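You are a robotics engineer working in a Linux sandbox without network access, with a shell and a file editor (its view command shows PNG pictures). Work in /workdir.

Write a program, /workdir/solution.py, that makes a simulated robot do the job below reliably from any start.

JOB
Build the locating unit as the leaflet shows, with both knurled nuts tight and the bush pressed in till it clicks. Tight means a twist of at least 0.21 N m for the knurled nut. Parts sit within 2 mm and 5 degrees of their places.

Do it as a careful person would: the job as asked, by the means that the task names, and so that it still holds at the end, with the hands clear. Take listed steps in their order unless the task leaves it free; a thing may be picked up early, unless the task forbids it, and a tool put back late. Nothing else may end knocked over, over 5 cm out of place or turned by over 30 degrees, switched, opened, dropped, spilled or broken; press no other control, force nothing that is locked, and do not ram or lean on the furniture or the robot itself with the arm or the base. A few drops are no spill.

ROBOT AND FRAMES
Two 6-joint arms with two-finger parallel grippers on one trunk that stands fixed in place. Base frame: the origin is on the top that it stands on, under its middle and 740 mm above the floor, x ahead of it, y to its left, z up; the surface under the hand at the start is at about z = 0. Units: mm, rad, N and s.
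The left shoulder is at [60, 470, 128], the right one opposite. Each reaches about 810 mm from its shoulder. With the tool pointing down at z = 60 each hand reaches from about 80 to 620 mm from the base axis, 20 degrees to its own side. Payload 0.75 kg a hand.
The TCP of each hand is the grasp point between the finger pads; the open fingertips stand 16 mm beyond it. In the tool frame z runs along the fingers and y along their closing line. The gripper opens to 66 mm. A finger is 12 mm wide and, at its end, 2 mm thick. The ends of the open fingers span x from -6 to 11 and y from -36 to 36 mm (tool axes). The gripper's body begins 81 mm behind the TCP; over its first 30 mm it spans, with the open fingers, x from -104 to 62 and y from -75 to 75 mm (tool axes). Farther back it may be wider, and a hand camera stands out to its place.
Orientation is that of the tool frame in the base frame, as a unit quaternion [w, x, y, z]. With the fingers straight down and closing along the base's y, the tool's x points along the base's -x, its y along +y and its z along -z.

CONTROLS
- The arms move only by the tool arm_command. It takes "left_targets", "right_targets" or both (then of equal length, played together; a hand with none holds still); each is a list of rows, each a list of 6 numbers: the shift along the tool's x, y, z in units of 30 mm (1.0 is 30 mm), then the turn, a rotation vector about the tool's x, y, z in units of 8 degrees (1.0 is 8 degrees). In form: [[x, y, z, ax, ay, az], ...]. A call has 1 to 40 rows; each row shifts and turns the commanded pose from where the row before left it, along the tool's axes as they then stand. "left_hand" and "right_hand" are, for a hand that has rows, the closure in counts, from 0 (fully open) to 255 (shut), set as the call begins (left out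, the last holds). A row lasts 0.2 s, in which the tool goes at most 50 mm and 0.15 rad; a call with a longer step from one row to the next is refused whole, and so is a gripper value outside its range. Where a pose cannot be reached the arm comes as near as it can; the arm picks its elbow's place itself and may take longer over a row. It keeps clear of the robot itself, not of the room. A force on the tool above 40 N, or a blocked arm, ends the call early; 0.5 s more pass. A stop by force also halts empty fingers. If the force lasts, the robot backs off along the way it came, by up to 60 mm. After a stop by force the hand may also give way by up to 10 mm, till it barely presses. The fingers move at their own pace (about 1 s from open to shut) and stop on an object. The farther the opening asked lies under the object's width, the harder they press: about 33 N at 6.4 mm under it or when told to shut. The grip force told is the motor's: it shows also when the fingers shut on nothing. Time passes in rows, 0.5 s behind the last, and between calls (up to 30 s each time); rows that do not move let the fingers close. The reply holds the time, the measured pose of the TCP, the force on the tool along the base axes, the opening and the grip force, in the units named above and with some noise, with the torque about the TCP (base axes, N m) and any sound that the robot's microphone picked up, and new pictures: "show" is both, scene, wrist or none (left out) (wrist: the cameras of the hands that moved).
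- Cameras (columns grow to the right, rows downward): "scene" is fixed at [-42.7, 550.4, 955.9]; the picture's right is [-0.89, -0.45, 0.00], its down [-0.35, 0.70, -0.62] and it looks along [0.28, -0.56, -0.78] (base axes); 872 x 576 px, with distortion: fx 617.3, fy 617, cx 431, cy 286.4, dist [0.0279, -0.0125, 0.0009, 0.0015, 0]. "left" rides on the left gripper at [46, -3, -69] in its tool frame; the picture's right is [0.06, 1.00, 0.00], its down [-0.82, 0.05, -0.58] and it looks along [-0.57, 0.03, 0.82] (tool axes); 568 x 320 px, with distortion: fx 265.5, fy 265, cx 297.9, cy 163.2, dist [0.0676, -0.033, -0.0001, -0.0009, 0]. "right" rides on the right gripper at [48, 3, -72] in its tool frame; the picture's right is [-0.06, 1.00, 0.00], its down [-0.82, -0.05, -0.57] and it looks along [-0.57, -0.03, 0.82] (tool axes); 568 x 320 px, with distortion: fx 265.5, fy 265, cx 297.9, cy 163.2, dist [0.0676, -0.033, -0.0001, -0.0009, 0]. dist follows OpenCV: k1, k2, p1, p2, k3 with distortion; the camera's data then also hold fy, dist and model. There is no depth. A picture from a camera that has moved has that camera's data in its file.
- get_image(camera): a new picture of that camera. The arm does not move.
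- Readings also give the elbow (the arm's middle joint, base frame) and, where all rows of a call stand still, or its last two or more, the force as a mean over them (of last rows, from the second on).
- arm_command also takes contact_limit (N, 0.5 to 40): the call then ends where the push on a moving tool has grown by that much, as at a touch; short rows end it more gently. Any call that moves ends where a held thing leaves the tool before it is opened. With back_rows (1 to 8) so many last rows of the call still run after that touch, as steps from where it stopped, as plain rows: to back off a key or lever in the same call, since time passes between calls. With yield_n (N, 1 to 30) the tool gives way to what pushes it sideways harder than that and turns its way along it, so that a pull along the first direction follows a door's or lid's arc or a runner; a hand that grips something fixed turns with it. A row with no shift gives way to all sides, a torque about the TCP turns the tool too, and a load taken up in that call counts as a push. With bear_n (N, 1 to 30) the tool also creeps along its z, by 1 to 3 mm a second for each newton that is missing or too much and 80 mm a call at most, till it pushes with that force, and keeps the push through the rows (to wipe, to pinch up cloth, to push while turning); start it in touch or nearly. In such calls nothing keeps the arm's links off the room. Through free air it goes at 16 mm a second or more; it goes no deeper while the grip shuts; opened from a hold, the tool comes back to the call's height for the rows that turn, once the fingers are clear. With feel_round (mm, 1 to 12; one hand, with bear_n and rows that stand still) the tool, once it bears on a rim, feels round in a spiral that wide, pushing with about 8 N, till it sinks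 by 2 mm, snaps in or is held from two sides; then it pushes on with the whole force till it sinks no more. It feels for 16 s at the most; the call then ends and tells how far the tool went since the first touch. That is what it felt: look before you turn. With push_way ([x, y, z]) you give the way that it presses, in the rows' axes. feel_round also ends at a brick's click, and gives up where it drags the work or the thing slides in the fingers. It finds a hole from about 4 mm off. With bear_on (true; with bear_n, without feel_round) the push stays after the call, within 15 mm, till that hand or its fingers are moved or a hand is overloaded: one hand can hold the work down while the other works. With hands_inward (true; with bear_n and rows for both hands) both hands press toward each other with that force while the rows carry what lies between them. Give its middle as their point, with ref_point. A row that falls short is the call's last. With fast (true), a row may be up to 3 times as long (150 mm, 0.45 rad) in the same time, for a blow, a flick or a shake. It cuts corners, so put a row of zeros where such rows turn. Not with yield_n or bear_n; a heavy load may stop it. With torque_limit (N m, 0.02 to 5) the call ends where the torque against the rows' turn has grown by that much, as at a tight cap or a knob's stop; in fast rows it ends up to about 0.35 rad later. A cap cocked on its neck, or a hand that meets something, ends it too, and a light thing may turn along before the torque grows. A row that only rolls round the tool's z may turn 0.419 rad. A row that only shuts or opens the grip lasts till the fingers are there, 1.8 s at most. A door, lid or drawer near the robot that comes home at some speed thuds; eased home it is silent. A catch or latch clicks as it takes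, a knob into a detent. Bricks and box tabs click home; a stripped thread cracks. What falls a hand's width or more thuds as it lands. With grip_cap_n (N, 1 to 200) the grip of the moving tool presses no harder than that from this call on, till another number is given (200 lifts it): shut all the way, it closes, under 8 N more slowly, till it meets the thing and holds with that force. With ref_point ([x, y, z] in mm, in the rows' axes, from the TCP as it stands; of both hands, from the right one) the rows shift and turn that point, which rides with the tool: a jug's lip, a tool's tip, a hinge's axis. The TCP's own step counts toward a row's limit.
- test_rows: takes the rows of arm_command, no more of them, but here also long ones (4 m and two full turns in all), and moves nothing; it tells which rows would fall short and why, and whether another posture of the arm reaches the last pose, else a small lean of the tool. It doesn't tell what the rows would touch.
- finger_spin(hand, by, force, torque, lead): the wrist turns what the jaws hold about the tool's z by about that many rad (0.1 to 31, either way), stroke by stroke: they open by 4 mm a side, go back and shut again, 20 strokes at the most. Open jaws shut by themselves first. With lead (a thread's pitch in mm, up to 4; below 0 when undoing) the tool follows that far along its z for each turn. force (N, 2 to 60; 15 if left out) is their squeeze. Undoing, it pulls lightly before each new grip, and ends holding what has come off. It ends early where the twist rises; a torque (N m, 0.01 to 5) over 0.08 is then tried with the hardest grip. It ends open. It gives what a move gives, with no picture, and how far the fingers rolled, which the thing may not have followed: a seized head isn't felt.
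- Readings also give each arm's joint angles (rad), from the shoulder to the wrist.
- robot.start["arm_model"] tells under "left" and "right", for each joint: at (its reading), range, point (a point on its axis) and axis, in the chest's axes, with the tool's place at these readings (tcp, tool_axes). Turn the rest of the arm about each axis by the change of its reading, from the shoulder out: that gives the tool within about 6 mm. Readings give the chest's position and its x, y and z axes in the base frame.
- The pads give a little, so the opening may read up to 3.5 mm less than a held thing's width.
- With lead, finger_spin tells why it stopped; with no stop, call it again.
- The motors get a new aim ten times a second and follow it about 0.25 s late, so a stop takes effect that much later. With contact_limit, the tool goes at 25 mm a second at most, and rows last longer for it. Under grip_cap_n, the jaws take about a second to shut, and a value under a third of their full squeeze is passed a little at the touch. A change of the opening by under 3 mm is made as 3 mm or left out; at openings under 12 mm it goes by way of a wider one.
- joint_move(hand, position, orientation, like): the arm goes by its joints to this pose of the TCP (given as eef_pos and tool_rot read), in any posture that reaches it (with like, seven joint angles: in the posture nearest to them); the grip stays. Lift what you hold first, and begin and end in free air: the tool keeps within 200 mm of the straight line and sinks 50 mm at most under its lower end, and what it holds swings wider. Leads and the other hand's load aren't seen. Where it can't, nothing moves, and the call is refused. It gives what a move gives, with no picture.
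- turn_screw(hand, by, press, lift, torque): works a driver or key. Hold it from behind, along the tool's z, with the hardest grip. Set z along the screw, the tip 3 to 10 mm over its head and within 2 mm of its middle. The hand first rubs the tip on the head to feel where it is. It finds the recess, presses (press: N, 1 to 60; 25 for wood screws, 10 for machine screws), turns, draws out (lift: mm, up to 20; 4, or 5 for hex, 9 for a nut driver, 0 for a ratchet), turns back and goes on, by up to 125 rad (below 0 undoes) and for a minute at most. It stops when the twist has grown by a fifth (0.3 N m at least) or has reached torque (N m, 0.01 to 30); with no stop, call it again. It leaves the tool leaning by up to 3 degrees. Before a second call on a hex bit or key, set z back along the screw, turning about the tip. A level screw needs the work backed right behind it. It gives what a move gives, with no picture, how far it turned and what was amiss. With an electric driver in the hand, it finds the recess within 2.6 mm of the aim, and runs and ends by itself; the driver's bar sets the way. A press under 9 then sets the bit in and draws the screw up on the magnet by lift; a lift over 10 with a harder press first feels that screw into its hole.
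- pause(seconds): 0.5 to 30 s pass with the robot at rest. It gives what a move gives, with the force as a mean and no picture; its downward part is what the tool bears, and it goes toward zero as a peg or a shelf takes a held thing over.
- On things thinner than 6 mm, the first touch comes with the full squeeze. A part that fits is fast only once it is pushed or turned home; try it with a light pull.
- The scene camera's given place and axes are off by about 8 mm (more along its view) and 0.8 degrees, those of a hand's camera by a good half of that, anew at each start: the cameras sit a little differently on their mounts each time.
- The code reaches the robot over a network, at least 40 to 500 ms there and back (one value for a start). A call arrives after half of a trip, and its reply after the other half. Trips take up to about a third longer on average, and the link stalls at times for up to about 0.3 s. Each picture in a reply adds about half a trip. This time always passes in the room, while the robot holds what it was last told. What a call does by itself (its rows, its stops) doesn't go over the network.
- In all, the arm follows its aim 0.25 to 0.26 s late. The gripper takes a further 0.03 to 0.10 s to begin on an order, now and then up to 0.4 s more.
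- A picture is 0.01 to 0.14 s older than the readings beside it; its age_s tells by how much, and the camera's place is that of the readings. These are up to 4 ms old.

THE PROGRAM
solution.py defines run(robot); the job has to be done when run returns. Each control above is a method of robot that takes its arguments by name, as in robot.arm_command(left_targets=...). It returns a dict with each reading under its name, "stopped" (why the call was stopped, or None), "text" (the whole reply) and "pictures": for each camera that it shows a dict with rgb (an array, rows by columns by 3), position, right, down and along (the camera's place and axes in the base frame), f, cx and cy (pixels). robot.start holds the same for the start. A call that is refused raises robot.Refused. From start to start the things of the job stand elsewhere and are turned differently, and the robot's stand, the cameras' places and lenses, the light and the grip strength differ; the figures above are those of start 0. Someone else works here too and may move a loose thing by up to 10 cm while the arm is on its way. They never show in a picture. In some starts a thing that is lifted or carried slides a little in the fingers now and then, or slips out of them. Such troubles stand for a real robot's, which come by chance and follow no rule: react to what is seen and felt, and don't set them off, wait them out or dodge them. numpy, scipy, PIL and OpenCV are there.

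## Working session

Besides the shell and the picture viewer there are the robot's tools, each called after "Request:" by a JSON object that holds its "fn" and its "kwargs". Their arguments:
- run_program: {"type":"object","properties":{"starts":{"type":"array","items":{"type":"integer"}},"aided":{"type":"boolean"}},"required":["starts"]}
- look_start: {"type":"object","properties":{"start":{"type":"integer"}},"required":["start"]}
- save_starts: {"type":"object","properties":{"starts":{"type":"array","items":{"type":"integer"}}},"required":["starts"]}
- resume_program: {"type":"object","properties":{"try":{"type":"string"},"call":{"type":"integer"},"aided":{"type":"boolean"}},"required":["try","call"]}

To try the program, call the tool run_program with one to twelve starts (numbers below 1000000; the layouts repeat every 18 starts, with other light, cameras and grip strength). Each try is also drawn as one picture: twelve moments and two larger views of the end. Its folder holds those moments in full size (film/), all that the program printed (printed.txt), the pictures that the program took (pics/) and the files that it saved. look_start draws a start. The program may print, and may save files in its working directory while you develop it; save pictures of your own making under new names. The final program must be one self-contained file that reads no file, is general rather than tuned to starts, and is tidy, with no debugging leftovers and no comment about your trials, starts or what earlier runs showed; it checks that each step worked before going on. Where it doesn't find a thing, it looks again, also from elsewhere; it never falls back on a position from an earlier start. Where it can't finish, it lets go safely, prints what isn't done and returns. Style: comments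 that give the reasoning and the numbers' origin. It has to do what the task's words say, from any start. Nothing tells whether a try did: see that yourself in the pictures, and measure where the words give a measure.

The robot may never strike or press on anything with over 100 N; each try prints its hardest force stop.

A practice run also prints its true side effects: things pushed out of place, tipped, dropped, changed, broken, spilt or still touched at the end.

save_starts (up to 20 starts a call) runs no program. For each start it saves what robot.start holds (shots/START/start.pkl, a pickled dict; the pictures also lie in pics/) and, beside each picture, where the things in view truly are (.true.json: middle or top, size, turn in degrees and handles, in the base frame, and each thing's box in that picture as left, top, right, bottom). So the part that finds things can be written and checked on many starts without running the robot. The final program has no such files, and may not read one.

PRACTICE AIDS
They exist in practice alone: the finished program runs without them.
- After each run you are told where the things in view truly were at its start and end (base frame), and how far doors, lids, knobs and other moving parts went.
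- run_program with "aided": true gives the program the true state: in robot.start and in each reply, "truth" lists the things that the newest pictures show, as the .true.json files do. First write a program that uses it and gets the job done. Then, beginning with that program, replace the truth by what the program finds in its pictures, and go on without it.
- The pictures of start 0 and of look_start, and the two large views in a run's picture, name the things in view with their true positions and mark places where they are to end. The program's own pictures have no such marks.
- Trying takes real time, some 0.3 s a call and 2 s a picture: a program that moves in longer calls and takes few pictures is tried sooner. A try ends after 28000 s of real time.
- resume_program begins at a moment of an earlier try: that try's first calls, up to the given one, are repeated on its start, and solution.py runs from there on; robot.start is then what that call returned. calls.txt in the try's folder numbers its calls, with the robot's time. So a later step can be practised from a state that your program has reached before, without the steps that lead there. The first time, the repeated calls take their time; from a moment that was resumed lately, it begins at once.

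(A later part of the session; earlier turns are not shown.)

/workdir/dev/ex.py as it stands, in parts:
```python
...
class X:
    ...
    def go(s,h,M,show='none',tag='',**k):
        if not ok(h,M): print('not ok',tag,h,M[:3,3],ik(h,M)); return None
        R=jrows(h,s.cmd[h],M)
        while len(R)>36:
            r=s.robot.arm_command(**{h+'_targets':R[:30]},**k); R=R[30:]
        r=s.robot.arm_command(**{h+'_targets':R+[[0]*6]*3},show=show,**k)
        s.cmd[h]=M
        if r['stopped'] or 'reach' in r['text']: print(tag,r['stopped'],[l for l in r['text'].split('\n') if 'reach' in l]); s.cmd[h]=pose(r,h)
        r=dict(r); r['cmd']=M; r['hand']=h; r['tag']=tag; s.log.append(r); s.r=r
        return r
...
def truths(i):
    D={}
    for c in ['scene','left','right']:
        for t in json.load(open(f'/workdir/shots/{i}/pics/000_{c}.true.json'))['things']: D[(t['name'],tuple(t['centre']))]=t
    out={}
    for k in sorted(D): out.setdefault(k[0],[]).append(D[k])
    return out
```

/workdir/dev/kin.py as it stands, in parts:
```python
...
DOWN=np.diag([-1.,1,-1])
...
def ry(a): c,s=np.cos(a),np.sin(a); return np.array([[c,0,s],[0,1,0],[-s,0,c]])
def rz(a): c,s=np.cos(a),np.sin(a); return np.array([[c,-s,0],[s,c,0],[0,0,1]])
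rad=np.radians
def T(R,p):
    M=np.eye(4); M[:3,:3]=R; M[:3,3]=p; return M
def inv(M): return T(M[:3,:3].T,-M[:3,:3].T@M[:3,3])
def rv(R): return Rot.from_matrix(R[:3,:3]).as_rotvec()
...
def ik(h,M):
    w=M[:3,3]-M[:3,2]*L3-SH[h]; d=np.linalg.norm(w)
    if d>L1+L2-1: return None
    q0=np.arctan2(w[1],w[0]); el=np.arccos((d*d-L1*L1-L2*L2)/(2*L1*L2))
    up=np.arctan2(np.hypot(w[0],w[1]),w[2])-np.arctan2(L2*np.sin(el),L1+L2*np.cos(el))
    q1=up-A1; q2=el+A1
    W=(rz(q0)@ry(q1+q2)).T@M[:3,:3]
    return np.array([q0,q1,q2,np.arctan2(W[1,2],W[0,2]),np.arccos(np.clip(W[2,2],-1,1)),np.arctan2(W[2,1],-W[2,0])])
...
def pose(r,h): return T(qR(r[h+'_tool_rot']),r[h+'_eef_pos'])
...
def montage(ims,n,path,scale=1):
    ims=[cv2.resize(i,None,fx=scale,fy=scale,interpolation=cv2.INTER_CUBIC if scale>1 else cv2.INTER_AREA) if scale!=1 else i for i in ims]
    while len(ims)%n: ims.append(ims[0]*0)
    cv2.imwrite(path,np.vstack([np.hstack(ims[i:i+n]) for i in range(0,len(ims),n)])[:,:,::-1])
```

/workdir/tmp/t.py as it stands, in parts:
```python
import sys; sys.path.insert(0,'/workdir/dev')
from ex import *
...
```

View /workdir/tmp/b.png

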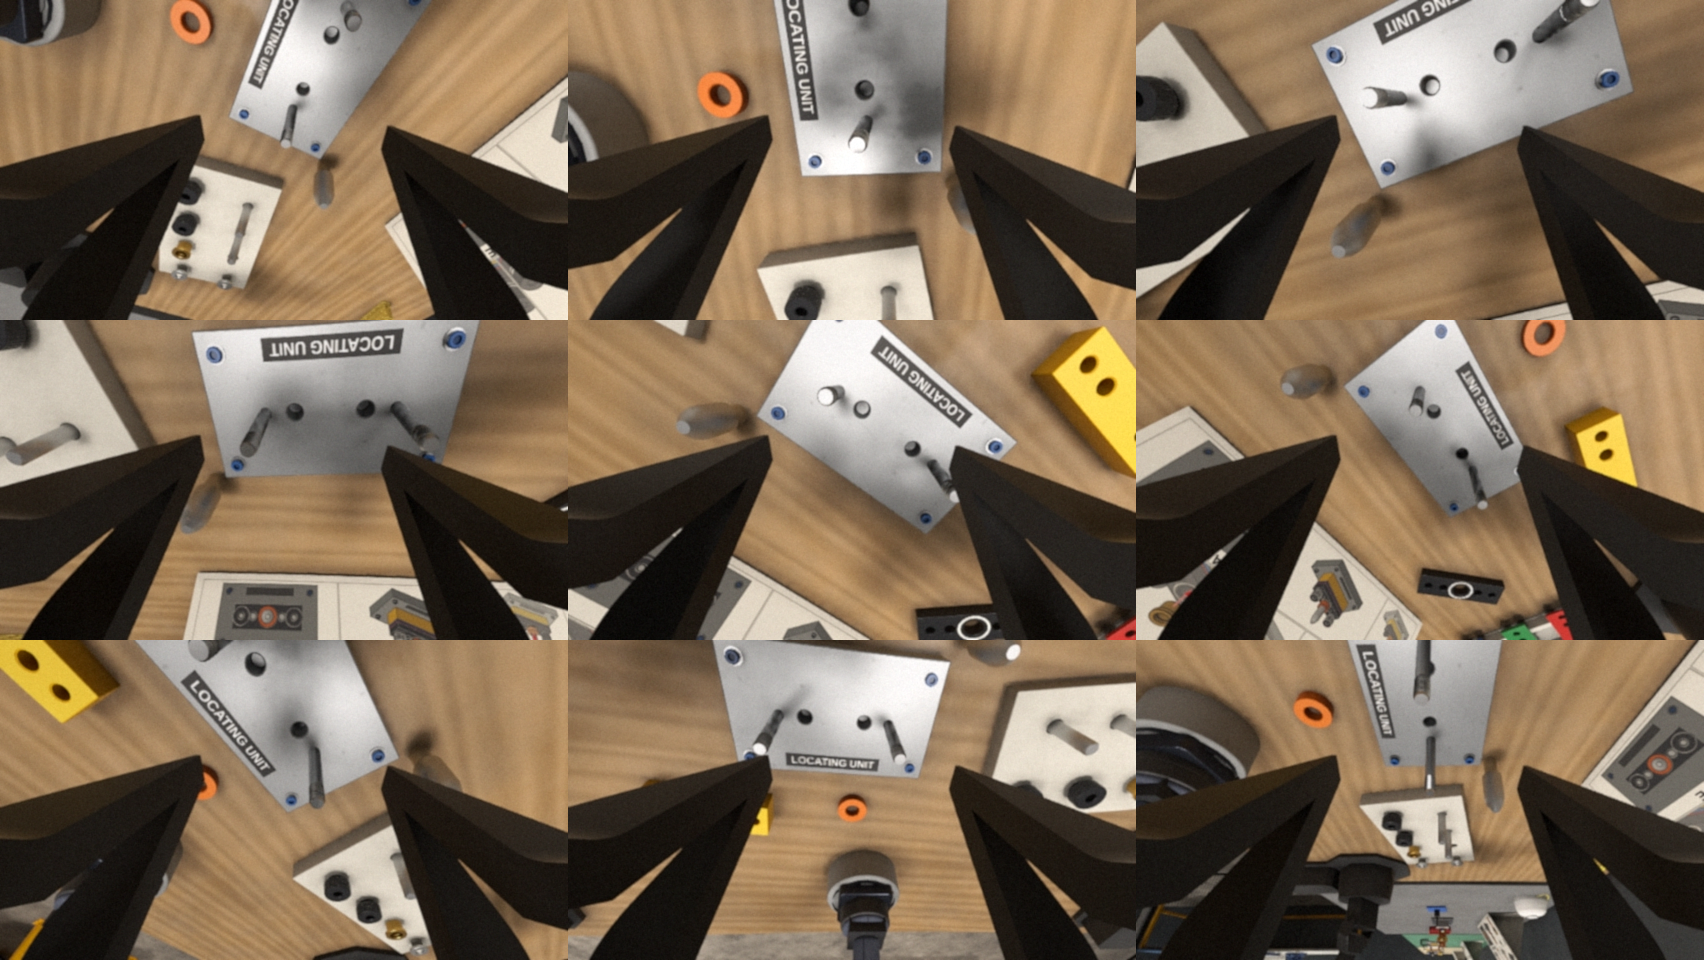

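View /workdir/tmp/m0.png

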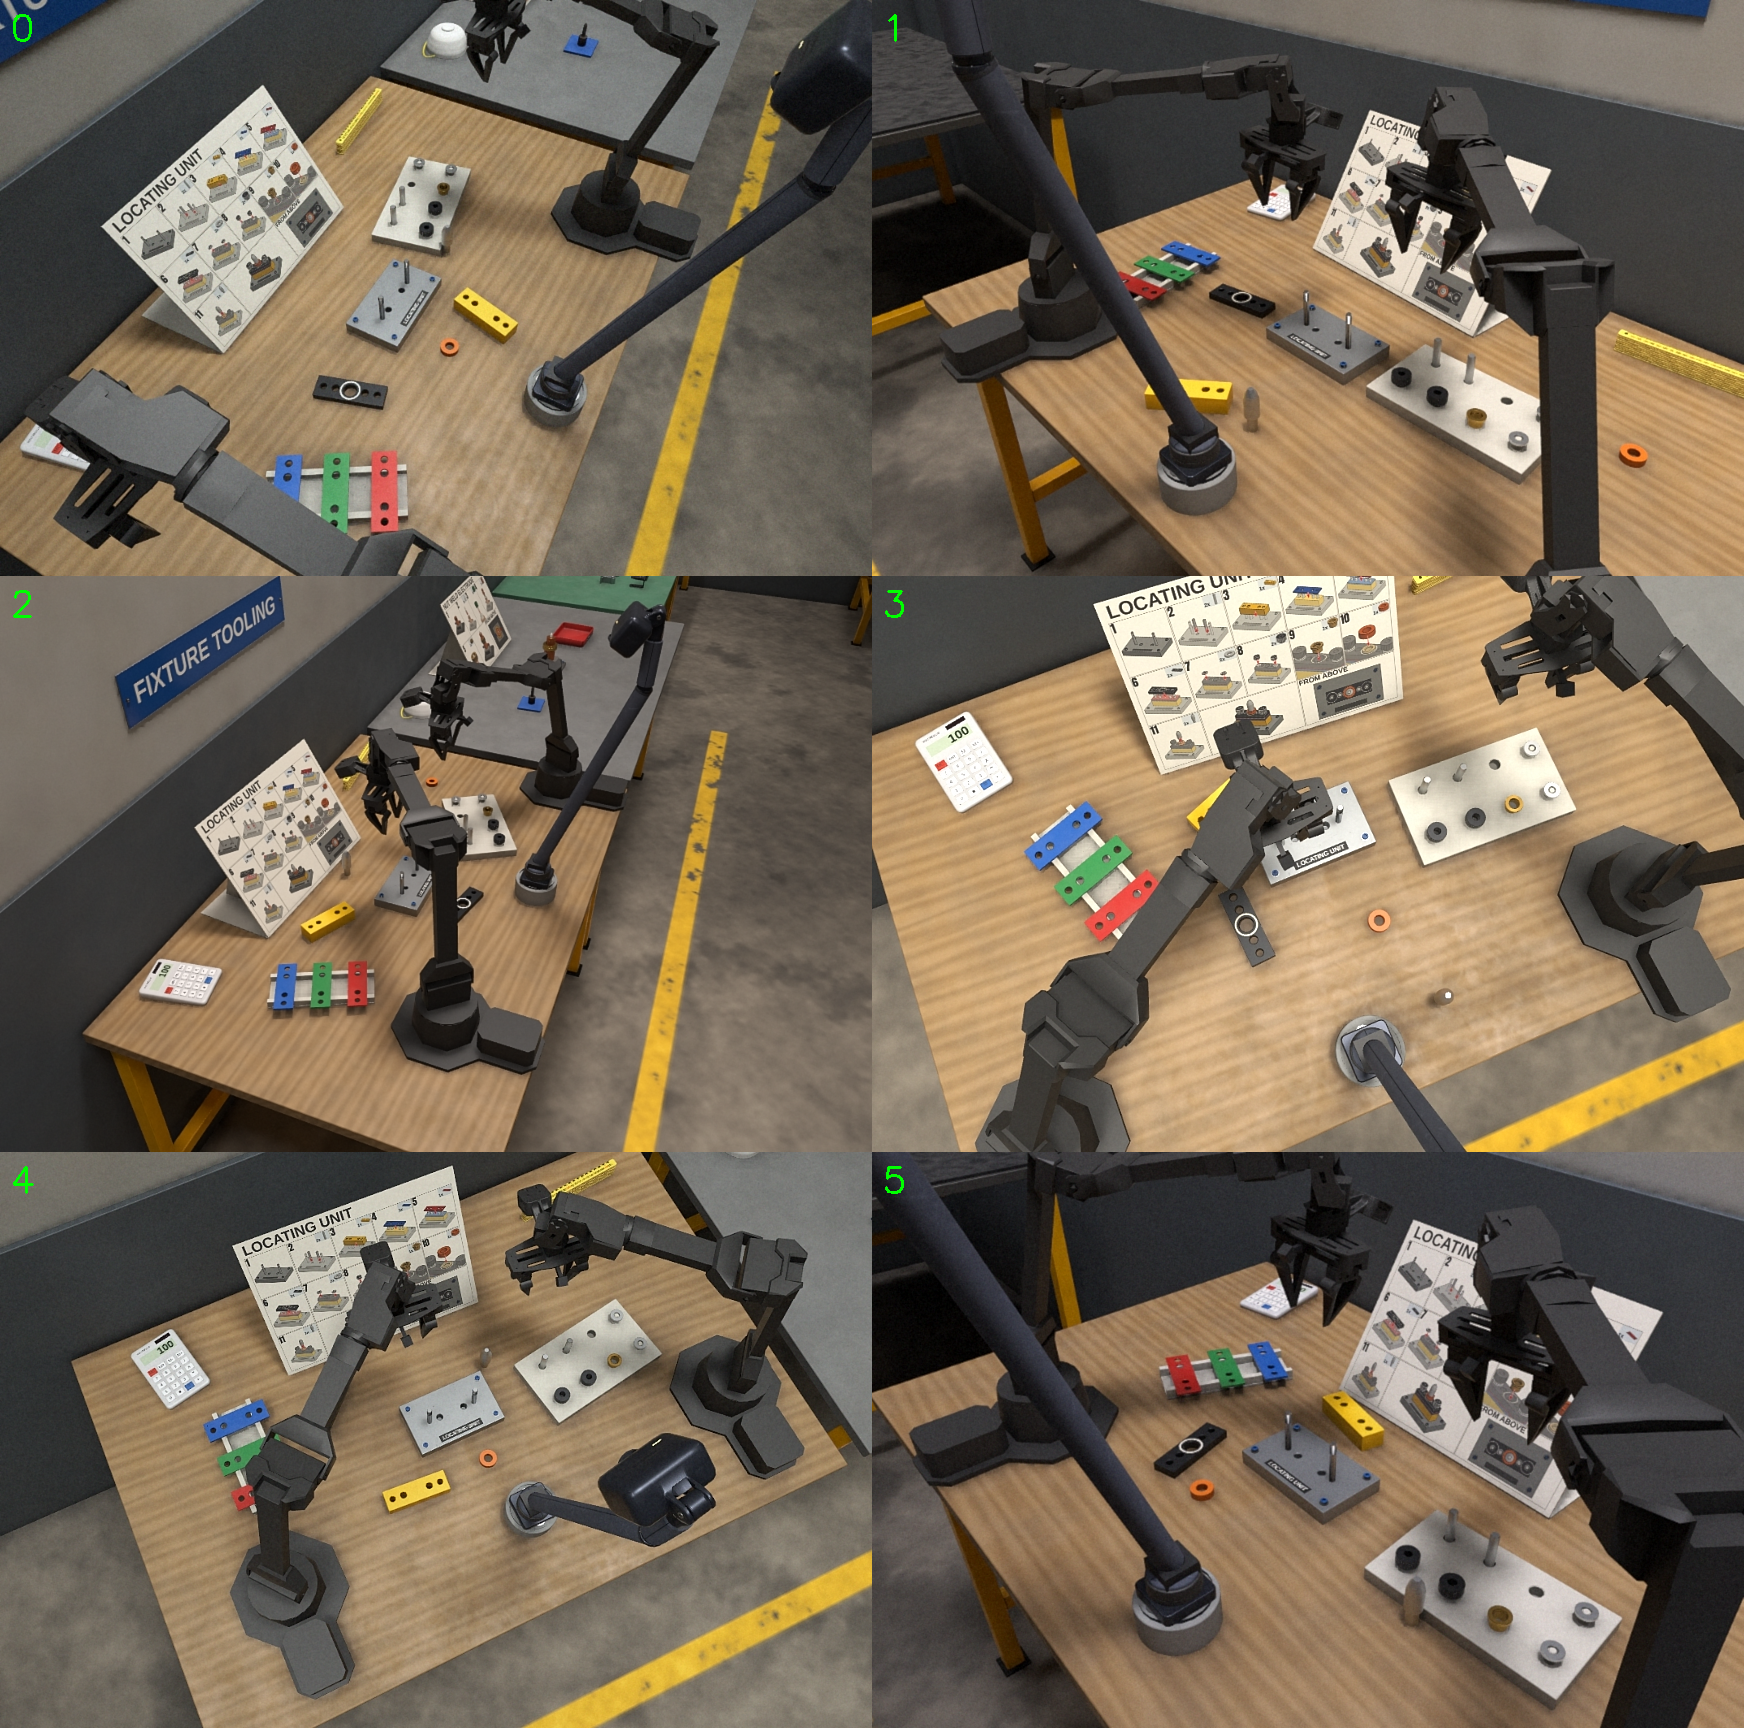

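```bash
cd /workdir && cat > solution.py <<'E'
import sys; sys.path.insert(0,'/workdir/dev')
from ex import *
import time
def run(robot):
    h='right'; M0=pose(robot.start,h)
    def test(M):
        D=inv(M0)@M
        try: t=robot.test_rows(**{h+'_targets':[list(D[:3,3]/30)+list(np.degrees(rv(D))/8)]})['text']
        except robot.Refused as e: t='REF '+str(e)
        return t
    for z in(60,200):
      for y in(-300,-200,-130,-85,0):
        for x in(-140,-60,0,60,100,140,180):
            a=np.arctan2(y+470,x-60)
            M=T(rz(a)@DOWN,[x,y,z]); print(z,x,y,round(np.degrees(a)),test(M).replace('\n',' | '),flush=True)
    for (x,y) in((9,-85),(28,-130)):
      for yaw in(0,45,90,135):
        for lean in(20,35,50):
            M=T(rz(rad(yaw))@ry(rad(lean))@DOWN,[x,y,45]); print(x,y,yaw,lean,np.degrees(ik(h,M)).round(),test(M).replace('\n',' | '),flush=True)
E
```

```text
(no output)
```

Request:
{"fn": "run_program", "kwargs": {"starts": [9]}}

```text
start 9: the program ran to its end; ended at 11 s after 94 calls; force stops 0; side effects: none; picture: runs/009_start9/film.png
truly, at the start (base frame, mm): riser block middle [51.0, 216.0, 15.0], turned 48.0 degrees; blue shim middle [371.0, 452.0, 23.0], turned -113.0 degrees; red shim middle [234.0, 511.0, 22.0], turned -113.0 degrees; pin retainer middle [234.0, 309.0, 7.0], turned 128.0 degrees; dowel middle [263.0, -80.0, 38.0], turned 94.0 degrees; thick washer middle [275.0, -264.0, 36.0], turned 94.0 degrees; dowel middle [267.0, -140.0, 38.0], turned 94.0 degrees; thick washer middle [200.0, -269.0, 36.0], turned 94.0 degrees; rest ring middle [362.0, -294.0, 6.0], turned -65.0 degrees; bullet nose pin middle [9.0, -85.0, 37.0], turned -129.0 degrees; knurled nut middle [188.0, -75.0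, 32.0], turned 94.0 degrees; knurled nut middle [192.0, -140.0, 32.0], turned 94.0 degrees; pin bush middle [196.0, -204.0, 31.0], turned 94.0 degrees; leaflet middle [485.0, 57.0, 133.0], turned -86.0 degrees; parts board middle [229.0, -167.0, 19.0], turned -86.0 degrees; green shim middle [302.0, 481.0, 22.0], turned -113.0 degrees
truly, at the end (base frame, mm): riser block middle [51.0, 216.0, 15.0], turned 48.0 degrees; blue shim middle [371.0, 452.0, 23.0], turned -113.0 degrees; red shim middle [234.0, 511.0, 22.0], turned -113.0 degrees; pin retainer middle [234.0, 309.0, 7.0], turned 128.0 degrees; dowel middle [263.0, -80.0, 38.0], turned 94.0 degrees; thick washer middle [275.0, -264.0, 36.0], turned 94.0 degrees; dowel middle [267.0, -140.0, 38.0], turned 94.0 degrees; thick washer middle [200.0, -269.0, 36.0], turned 94.0 degrees; rest ring middle [362.0, -294.0, 6.0], turned -65.0 degrees; bullet nose pin middle [9.0, -85.0, 37.0], turned -129.0 degrees; knurled nut middle [188.0, -75.0, 32.0], turned 94.0 degrees; knurled nut middle [192.0, -140.0, 32.0], turned 94.0 degrees; pin bush middle [196.0, -204.0, 31.0], turned 94.0 degrees; leaflet middle [485.0, 57.0, 133.0], turned -86.0 degrees; parts board middle [229.0, -167.0, 19.0], turned -86.0 degrees; green shim middle [302.0, 481.0, 22.0], turned -113.0 degrees
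  24.  57.  70.] right hand would fall short: row 1 (row 1: the arm would meet the robot's body; short by 73.0 mm and 0.052 rad; no clear posture reaches the last pose from here; it does with the tool turned by [0.0, 0.262, 0.0] rad about the base axes)
28 -130 0 35 [ 76.  13. 119.  38.  64.  54.] every row is in reach
28 -130 0 50 [ 70.  19. 118.  49.  73.  42.] every row is in reach
28 -130 45 20 [ 88.  16. 108.  14.  72.  36.] right hand would fall short: row 1 (row 1: the arm would meet the robot's body; short by 101.0 mm and 0.227 rad; no clear posture reaches the last pose from here; it does with the tool turned by [-0.017, 0.506, -0.122] rad about the base axes)
28 -130 45 35 [ 83.  24. 101.  21.  85.  31.] right hand would fall short: row 1 (row 1: the arm would meet the robot's body; short by 70.0 mm and 0.175 rad; no clear posture reaches the last pose from here; it does with the tool turned by [-0.052, 0.489, -0.209] rad about the base axes)
28 -130 45 50 [80. 32. 93. 27. 97. 28.] right hand would fall short: row 1 (row 1: the arm would meet the robot's body; short by 39.0 mm and 0.122 rad; no clear posture reaches the last pose from here; it does with the tool turned by [-0.052, 0.209, -0.14] rad about the base axes)
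28 -130 90 20 [ 94.  19. 103.   2.  78.   4.] right hand would fall short: row 1 (row 1: the arm would meet the robot's body; short by 141.0 mm and 0.576 rad; no clear posture reaches the last pose from here)
28 -130 90 35 [94. 29. 92.  2. 94.  3.] right hand would fall short: row 1 (row 1: the arm would meet the robot's body; short by 139.0 mm and 0.593 rad; no clear posture reaches the last pose from here)
28 -130 90 50 [ 94.  39.  81.   3. 110.   3.] right hand would fall short: row 1 (row 1: the arm would meet the robot's body; short by 135.0 mm and 0.593 rad; no clear posture reaches the last pose from here)
28 -130 135 20 [102.  17. 106. -11.  74. -29.] right hand would fall short: row 1 (row 1: the arm would meet the robot's body; short by 173.0 mm and 1.047 rad; no clear posture reaches the last pose from here)
28 -130 135 35 [105.  26.  97. -17.  88. -25.] right hand would fall short: row 1 (row 1: the arm would meet the robot's body; short by 186.0 mm and 1.152 rad; no clear posture reaches the last pose from here)
28 -130 135 50 [107.  35.  89. -21. 102. -23.] right hand would fall short: row 1 (row 1: the arm would meet the robot's body; short by 194.0 mm and 1.204 rad; no clear posture reaches the last pose from here)
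```

```bash
cd /workdir && sed -e 's/right hand would fall short: row 1 (row 1: //; s/the arm would meet the robot.s body/BODY/; s/no clear posture reaches the last pose from here/noposture/; s/it does with the tool turned by/lean/; s/rad about the base axes//' runs/009_start9/printed.txt | cut -c1-170
```

```text
60 -140 -300 140 BODY; short by 323.0 mm and 1.361 rad; noposture)
60 -60 -300 125 BODY; short by 235.0 mm and 0.995 rad; noposture)
60 0 -300 109 BODY; short by 163.0 mm and 0.681 rad; noposture)
60 60 -300 90 BODY; short by 76.0 mm and 0.279 rad; noposture; lean [0.0, 0.262, 0.0] )
60 100 -300 77 every row is in reach
60 140 -300 65 every row is in reach
60 180 -300 55 every row is in reach
60 -140 -200 127 BODY; short by 316.0 mm and 1.274 rad; noposture)
60 -60 -200 114 BODY; short by 233.0 mm and 0.977 rad; noposture)
60 0 -200 103 BODY; short by 167.0 mm and 0.698 rad; noposture)
60 60 -200 90 BODY; short by 95.0 mm and 0.384 rad; noposture; lean [0.0, 0.524, 0.017] )
60 100 -200 82 BODY; short by 40.0 mm and 0.157 rad; noposture; lean [-0.157, 0.209, 0.0] )
60 140 -200 73 every row is in reach
60 180 -200 66 every row is in reach
60 -140 -130 120 BODY; short by 316.0 mm and 1.257 rad; noposture)
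60 -60 -130 109 BODY; short by 235.0 mm and 0.977 rad; noposture)
60 0 -130 100 BODY; short by 173.0 mm and 0.75 rad; noposture)
60 60 -130 90 BODY; short by 106.0 mm and 0.471 rad; noposture; lean [0.0, 0.524, 0.017] )
60 100 -130 83 BODY; short by 58.0 mm and 0.262 rad; noposture; lean [0.035, 0.262, 0.0] )
60 140 -130 77 every row is in reach
60 180 -130 71 every row is in reach
60 -140 -85 117 BODY; short by 318.0 mm and 1.239 rad; noposture)
60 -60 -85 107 BODY; short by 238.0 mm and 0.977 rad; noposture)
60 0 -85 99 BODY; short by 177.0 mm and 0.768 rad; noposture)
60 60 -85 90 BODY; short by 113.0 mm and 0.524 rad; noposture; lean [0.0, 0.524, 0.017] )
60 100 -85 84 BODY; short by 67.0 mm and 0.314 rad; noposture; lean [0.035, 0.262, 0.0] )
60 140 -85 78 BODY; short by 16.0 mm and 0.087 rad; noposture; lean [-0.14, 0.227, 0.0] )
60 180 -85 73 every row is in reach
60 -140 0 113 BODY; short by 328.0 mm and 1.239 rad; noposture)
60 -60 0 104 BODY; short by 249.0 mm and 0.995 rad; noposture)
60 0 0 97 BODY; short by 190.0 mm and 0.785 rad; noposture)
60 60 0 90 BODY; short by 130.0 mm and 0.593 rad; noposture)
60 100 0 85 BODY; short by 87.0 mm and 0.401 rad; noposture; lean [0.052, 0.524, 0.017] )
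60 140 0 80 BODY; short by 41.0 mm and 0.192 rad; noposture; lean [-0.157, 0.209, 0.0] )
60 180 0 76 every row is in reach
200 -140 -300 140 BODY; short by 308.0 mm and 1.361 rad; noposture)
200 -60 -300 125 BODY; short by 221.0 mm and 1.012 rad; noposture)
200 0 -300 109 BODY; short by 151.0 mm and 0.681 rad; noposture)
200 60 -300 90 BODY; short by 70.0 mm and 0.279 rad; noposture; lean [0.0, 0.262, 0.0] )
200 100 -300 77 BODY; short by 5.0 mm and 0.017 rad; noposture; lean [-0.14, 0.227, 0.0] )
200 140 -300 65 every row is in reach
200 180 -300 55 every row is in reach
200 -140 -200 127 BODY; short by 299.0 mm and 1.274 rad; noposture)
200 -60 -200 114 BODY; short by 215.0 mm and 0.977 rad; noposture)
200 0 -200 103 BODY; short by 152.0 mm and 0.716 rad; noposture)
200 60 -200 90 BODY; short by 84.0 mm and 0.401 rad; noposture; lean [0.0, 0.524, 0.017] )
200 100 -200 82 BODY; short by 35.0 mm and 0.175 rad; noposture; lean [-0.157, 0.209, 0.0] )
200 140 -200 73 every row is in reach
200 180 -200 66 every row is in reach
200 -140 -130 120 BODY; short by 298.0 mm and 1.257 rad; noposture)
200 -60 -130 109 BODY; short by 217.0 mm and 0.977 rad; noposture)
200 0 -130 100 BODY; short by 155.0 mm and 0.75 rad; noposture)
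200 60 -130 90 BODY; short by 92.0 mm and 0.489 rad; noposture; lean [0.0, 0.524, 0.017] )
200 100 -130 83 BODY; short by 49.0 mm and 0.262 rad; noposture; lean [0.035, 0.262, 0.0] )
200 140 -130 77 BODY; short by 3.0 mm and 0.017 rad; noposture; lean [-0.14, 0.227, 0.0] )
200 180 -130 71 every row is in reach
200 -140 -85 117 BODY; short by 299.0 mm and 1.239 rad; noposture)
200 -60 -85 107 BODY; short by 219.0 mm and 0.977 rad; noposture)
200 0 -85 99 BODY; short by 158.0 mm and 0.768 rad; noposture)
200 60 -85 90 BODY; short by 97.0 mm and 0.524 rad; noposture; lean [0.0, 0.524, 0.017] )
200 100 -85 84 BODY; short by 55.0 mm and 0.314 rad; noposture; lean [0.035, 0.262, 0.0] )
200 140 -85 78 BODY; short by 14.0 mm and 0.087 rad; noposture; lean [-0.14, 0.227, 0.0] )
200 180 -85 73 every row is in reach
200 -140 0 113 BODY; short by 308.0 mm and 1.239 rad; noposture)
200 -60 0 104 BODY; short by 230.0 mm and 0.995 rad; noposture)
200 0 0 97 BODY; short by 171.0 mm and 0.803 rad; noposture)
200 60 0 90 BODY; short by 113.0 mm and 0.593 rad; noposture)
200 100 0 85 BODY; short by 73.0 mm and 0.419 rad; noposture; lean [0.052, 0.524, 0.017] )
200 140 0 80 BODY; short by 33.0 mm and 0.209 rad; noposture; lean [0.052, 0.262, 0.0] )
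200 180 0 76 every row is in reach
9 -85 0 20 [ 87.  15. 109.  24.  59.  75.] BODY; short by 109.0 mm and 0.087 rad; noposture)
9 -85 0 35 [ 81.  19. 109.  39.  65.  60.] BODY; short by 48.0 mm and 0.07 rad; noposture)
9 -85 0 50 [ 75.  24. 108.  51.  73.  48.] BODY; short by 23.0 mm and 0.052 rad; noposture; lean [0.244, 0.384, -0.279] )
9 -85 45 20 [90. 23. 97. 15. 75. 40.] BODY; short by 134.0 mm and 0.279 rad; noposture)
9 -85 45 35 [86. 31. 88. 22. 89. 35.] BODY; short by 103.0 mm and 0.244 rad; noposture)
9 -85 45 50 [ 83.  39.  81.  29. 102.  33.] BODY; short by 73.0 mm and 0.209 rad; noposture)
9 -85 90 20 [96. 27. 90.  2. 83.  6.] BODY; short by 166.0 mm and 0.663 rad; noposture)
9 -85 90 35 [ 96.  37.  77.   3. 101.   5.] BODY; short by 161.0 mm and 0.681 rad; noposture)
9 -85 90 50 [ 95.  48.  64.   5. 118.   6.] BODY; short by 157.0 mm and 0.681 rad; noposture)
9 -85 135 20 [103.  25.  93. -11.  79. -28.] BODY; short by 193.0 mm and 1.134 rad; noposture)
9 -85 135 35 [106.  34.  83. -16.  94. -26.] BODY; short by 204.0 mm and 1.222 rad; noposture)
9 -85 135 50 [108.  43.  73. -22. 109. -26.] BODY; short by 211.0 mm and 1.274 rad; noposture)
28 -130 0 20 [ 84.   9. 119.  24.  57.  70.] BODY; short by 73.0 mm and 0.052 rad; noposture; lean [0.0, 0.262, 0.0] )
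28 -130 0 35 [ 76.  13. 119.  38.  64.  54.] every row is in reach
28 -130 0 50 [ 70.  19. 118.  49.  73.  42.] every row is in reach
28 -130 45 20 [ 88.  16. 108.  14.  72.  36.] BODY; short by 101.0 mm and 0.227 rad; noposture; lean [-0.017, 0.506, -0.122] )
28 -130 45 35 [ 83.  24. 101.  21.  85.  31.] BODY; short by 70.0 mm and 0.175 rad; noposture; lean [-0.052, 0.489, -0.209] )
28 -130 45 50 [80. 32. 93. 27. 97. 28.] BODY; short by 39.0 mm and 0.122 rad; noposture; lean [-0.052, 0.209, -0.14] )
28 -130 90 20 [ 94.  19. 103.   2.  78.   4.] BODY; short by 141.0 mm and 0.576 rad; noposture)
28 -130 90 35 [94. 29. 92.  2. 94.  3.] BODY; short by 139.0 mm and 0.593 rad; noposture)
28 -130 90 50 [ 94.  39.  81.   3. 110.   3.] BODY; short by 135.0 mm and 0.593 rad; noposture)
28 -130 135 20 [102.  17. 106. -11.  74. -29.] BODY; short by 173.0 mm and 1.047 rad; noposture)
28 -130 135 35 [105.  26.  97. -17.  88. -25.] BODY; short by 186.0 mm and 1.152 rad; noposture)
28 -130 135 50 [107.  35.  89. -21. 102. -23.] BODY; short by 194.0 mm and 1.204 rad; noposture)
```

```bash
cd /workdir
python - <<'E'
import sys; sys.path.insert(0,'/workdir/dev')
from ex import *
L=pickle.load(open('runs/004_start4/log.pkl','rb'))
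for k,r in enumerate(L): print(k,r['tag'],r['hand'],list(r['pictures']),end=' | ')
E
```

```text
0  right [] | 1 leaf0130 left ['left'] | 2 leaf040 left ['left'] | 3 leaf0-40 left ['left'] | 4 leaf0-130 left ['left'] | 5 leaf1-40 left ['left'] | 6 leaf140 left ['left'] | 7 leaf1130 left ['left'] | 8 leaf2130 left ['left'] | 9 leaf240 left ['left'] | 10  left [] | 11 base left ['left'] | 12 base left ['left'] | 13 base left ['left'] | 14 base left ['left'] | 15 base left ['left'] | 16 base left ['left'] | 17 base left ['left'] | 18 base left ['left'] | 19 base left ['left'] | 20  left [] | 21 riser block left ['left'] | 22 riser block left ['left'] | 23 riser block left ['left'] | 24 riser block left ['left'] | 25  left [] | 26 pin retainer left ['left'] | 27 pin retainer left ['left'] | 28 pin retainer left ['left'] | 29 pin retainer left ['left'] | 30  left [] | 31 green shim left ['left'] | 32 green shim left ['left'] | 33 green shim left ['left'] | 34 green shim left ['left'] | 35  left [] | 36 blue shim left ['left'] | 37 blue shim left ['left'] | 38  left [] | 39  left [] | 40 parts board right ['right'] | 41 parts board right ['right'] | 42 parts board right ['right'] | 43  right [] | 44 bullet nose pin right ['right'] | 45 bullet nose pin right ['right'] | 46  right [] | 47 rest ring right ['right'] | 48 rest ring right ['right'] | 49  right [] | 50 pin bush right ['right'] | 51 pin bush right ['right'] | 52  right [] | 53 knurled nut right ['right'] | 54 knurled nut right ['right'] | 55  right [] | 56 thick washer right ['right'] | 57 thick washer right ['right'] | 58  right [] | 59 dowel right ['right'] | 60 dowel right ['right'] | 61  right [] | 
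```

View /workdir/tmp/d.png

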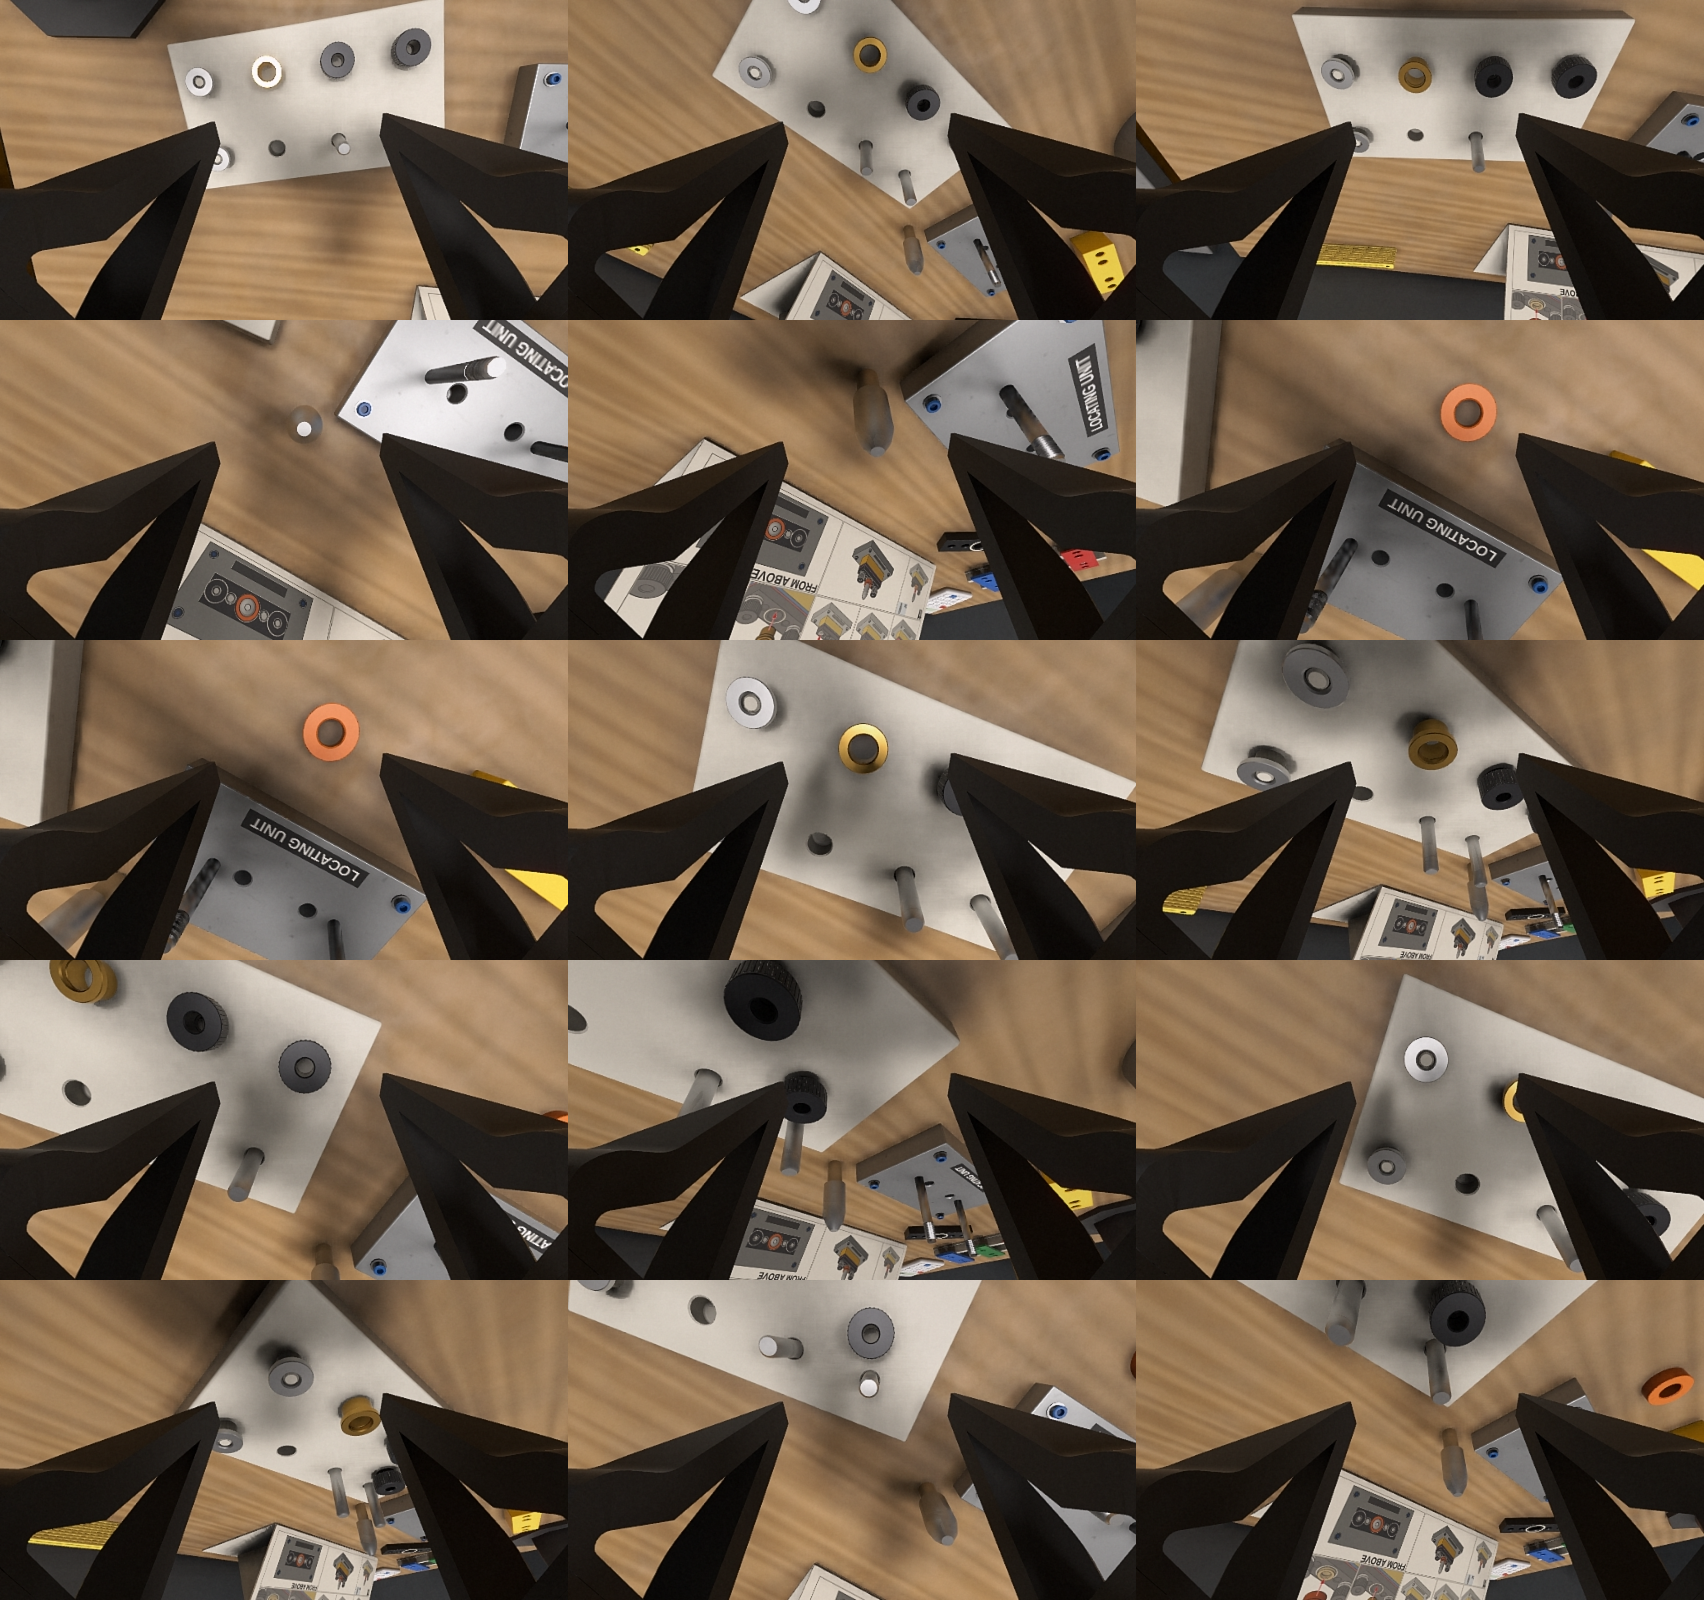

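```bash
cd /workdir && python - <<'E'
import sys; sys.path.insert(0,'/workdir/dev')
from ex import *
L=pickle.load(open('runs/004_start4/log.pkl','rb'))
def c(k,u,v,h='right',s=50):
    im=L[k]['pictures'][h]['rgb']; im=np.pad(im,((60,60),(60,60),(0,0)))[v+60-s:v+60+s,u+60-s:u+60+s]
    return cv2.resize(((im/255.)**.7*255).astype(np.uint8),(400,400),interpolation=cv2.INTER_CUBIC)
montage([c(45,305,95,s=55),c(54,265,230),c(60,316,180),c(51,296,104,s=40),c(53,80,20,s=45),c(56,155,95,s=40),c(45,470,100,s=60),c(54,365,240)],4,'tmp/a.png')
for n,t in truths(4).items(): print(n,{k:v for k,v in t[0].items() if k not in('name','box')})
E
```

```text
blue shim {'centre': [405.0, 439.0, 23.0], 'size': [124.0, 40.0, 5.0], 'yaw': -90.0, 'tilt': 0, 'foot_top_z': [20.0, 25.0]}
bullet nose pin {'centre': [310.0, -58.0, 37.0], 'size': [23.0, 23.0, 74.0], 'yaw': -101.0, 'tilt': 0, 'foot_top_z': [0.0, 74.0]}
dowel {'centre': [250.0, -156.0, 38.0], 'size': [12.0, 12.0, 65.0], 'yaw': 99.0, 'tilt': 0, 'foot_top_z': [5.0, 70.0]}
green shim {'centre': [330.0, 439.0, 22.0], 'size': [124.0, 40.0, 4.0], 'yaw': -90.0, 'tilt': 0, 'foot_top_z': [20.0, 24.0]}
knurled nut {'centre': [174.0, -158.0, 32.0], 'size': [30.0, 30.0, 20.0], 'yaw': 99.0, 'tilt': 0, 'foot_top_z': [22.0, 42.0]}
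leaflet {'centre': [544.0, 97.0, 133.0], 'size': [420.0, 193.0, 265.0], 'yaw': -92.0, 'tilt': 0, 'foot_top_z': [0.0, 265.0]}
parts board {'centre': [224.0, -246.0, 19.0], 'size': [260.0, 150.0, 37.0], 'yaw': -81.0, 'tilt': 0, 'foot_top_z': [0.0, 37.0]}
pin bush {'centre': [195.0, -286.0, 31.0], 'size': [28.0, 28.0, 17.0], 'yaw': 99.0, 'tilt': 0, 'foot_top_z': [22.0, 39.0]}
pin retainer {'centre': [357.0, 266.0, 7.0], 'size': [124.0, 40.0, 14.0], 'yaw': -46.0, 'tilt': 0, 'foot_top_z': [0.0, 14.0]}
red shim {'centre': [255.0, 439.0, 22.0], 'size': [124.0, 40.0, 3.0], 'yaw': -90.0, 'tilt': 0, 'foot_top_z': [20.0, 23.0]}
rest ring {'centre': [128.0, 25.0, 6.0], 'size': [34.0, 34.0, 12.0], 'yaw': 78.0, 'tilt': 0, 'foot_top_z': [0.0, 12.0]}
riser block {'centre': [125.0, 180.0, 15.0], 'size': [124.0, 40.0, 30.0], 'yaw': -95.0, 'tilt': 0, 'foot_top_z': [0.0, 30.0]}
thick washer {'centre': [205.0, -350.0, 36.0], 'size': [26.0, 26.0, 4.0], 'yaw': 99.0, 'tilt': 0, 'foot_top_z': [34.0, 38.0]}
```

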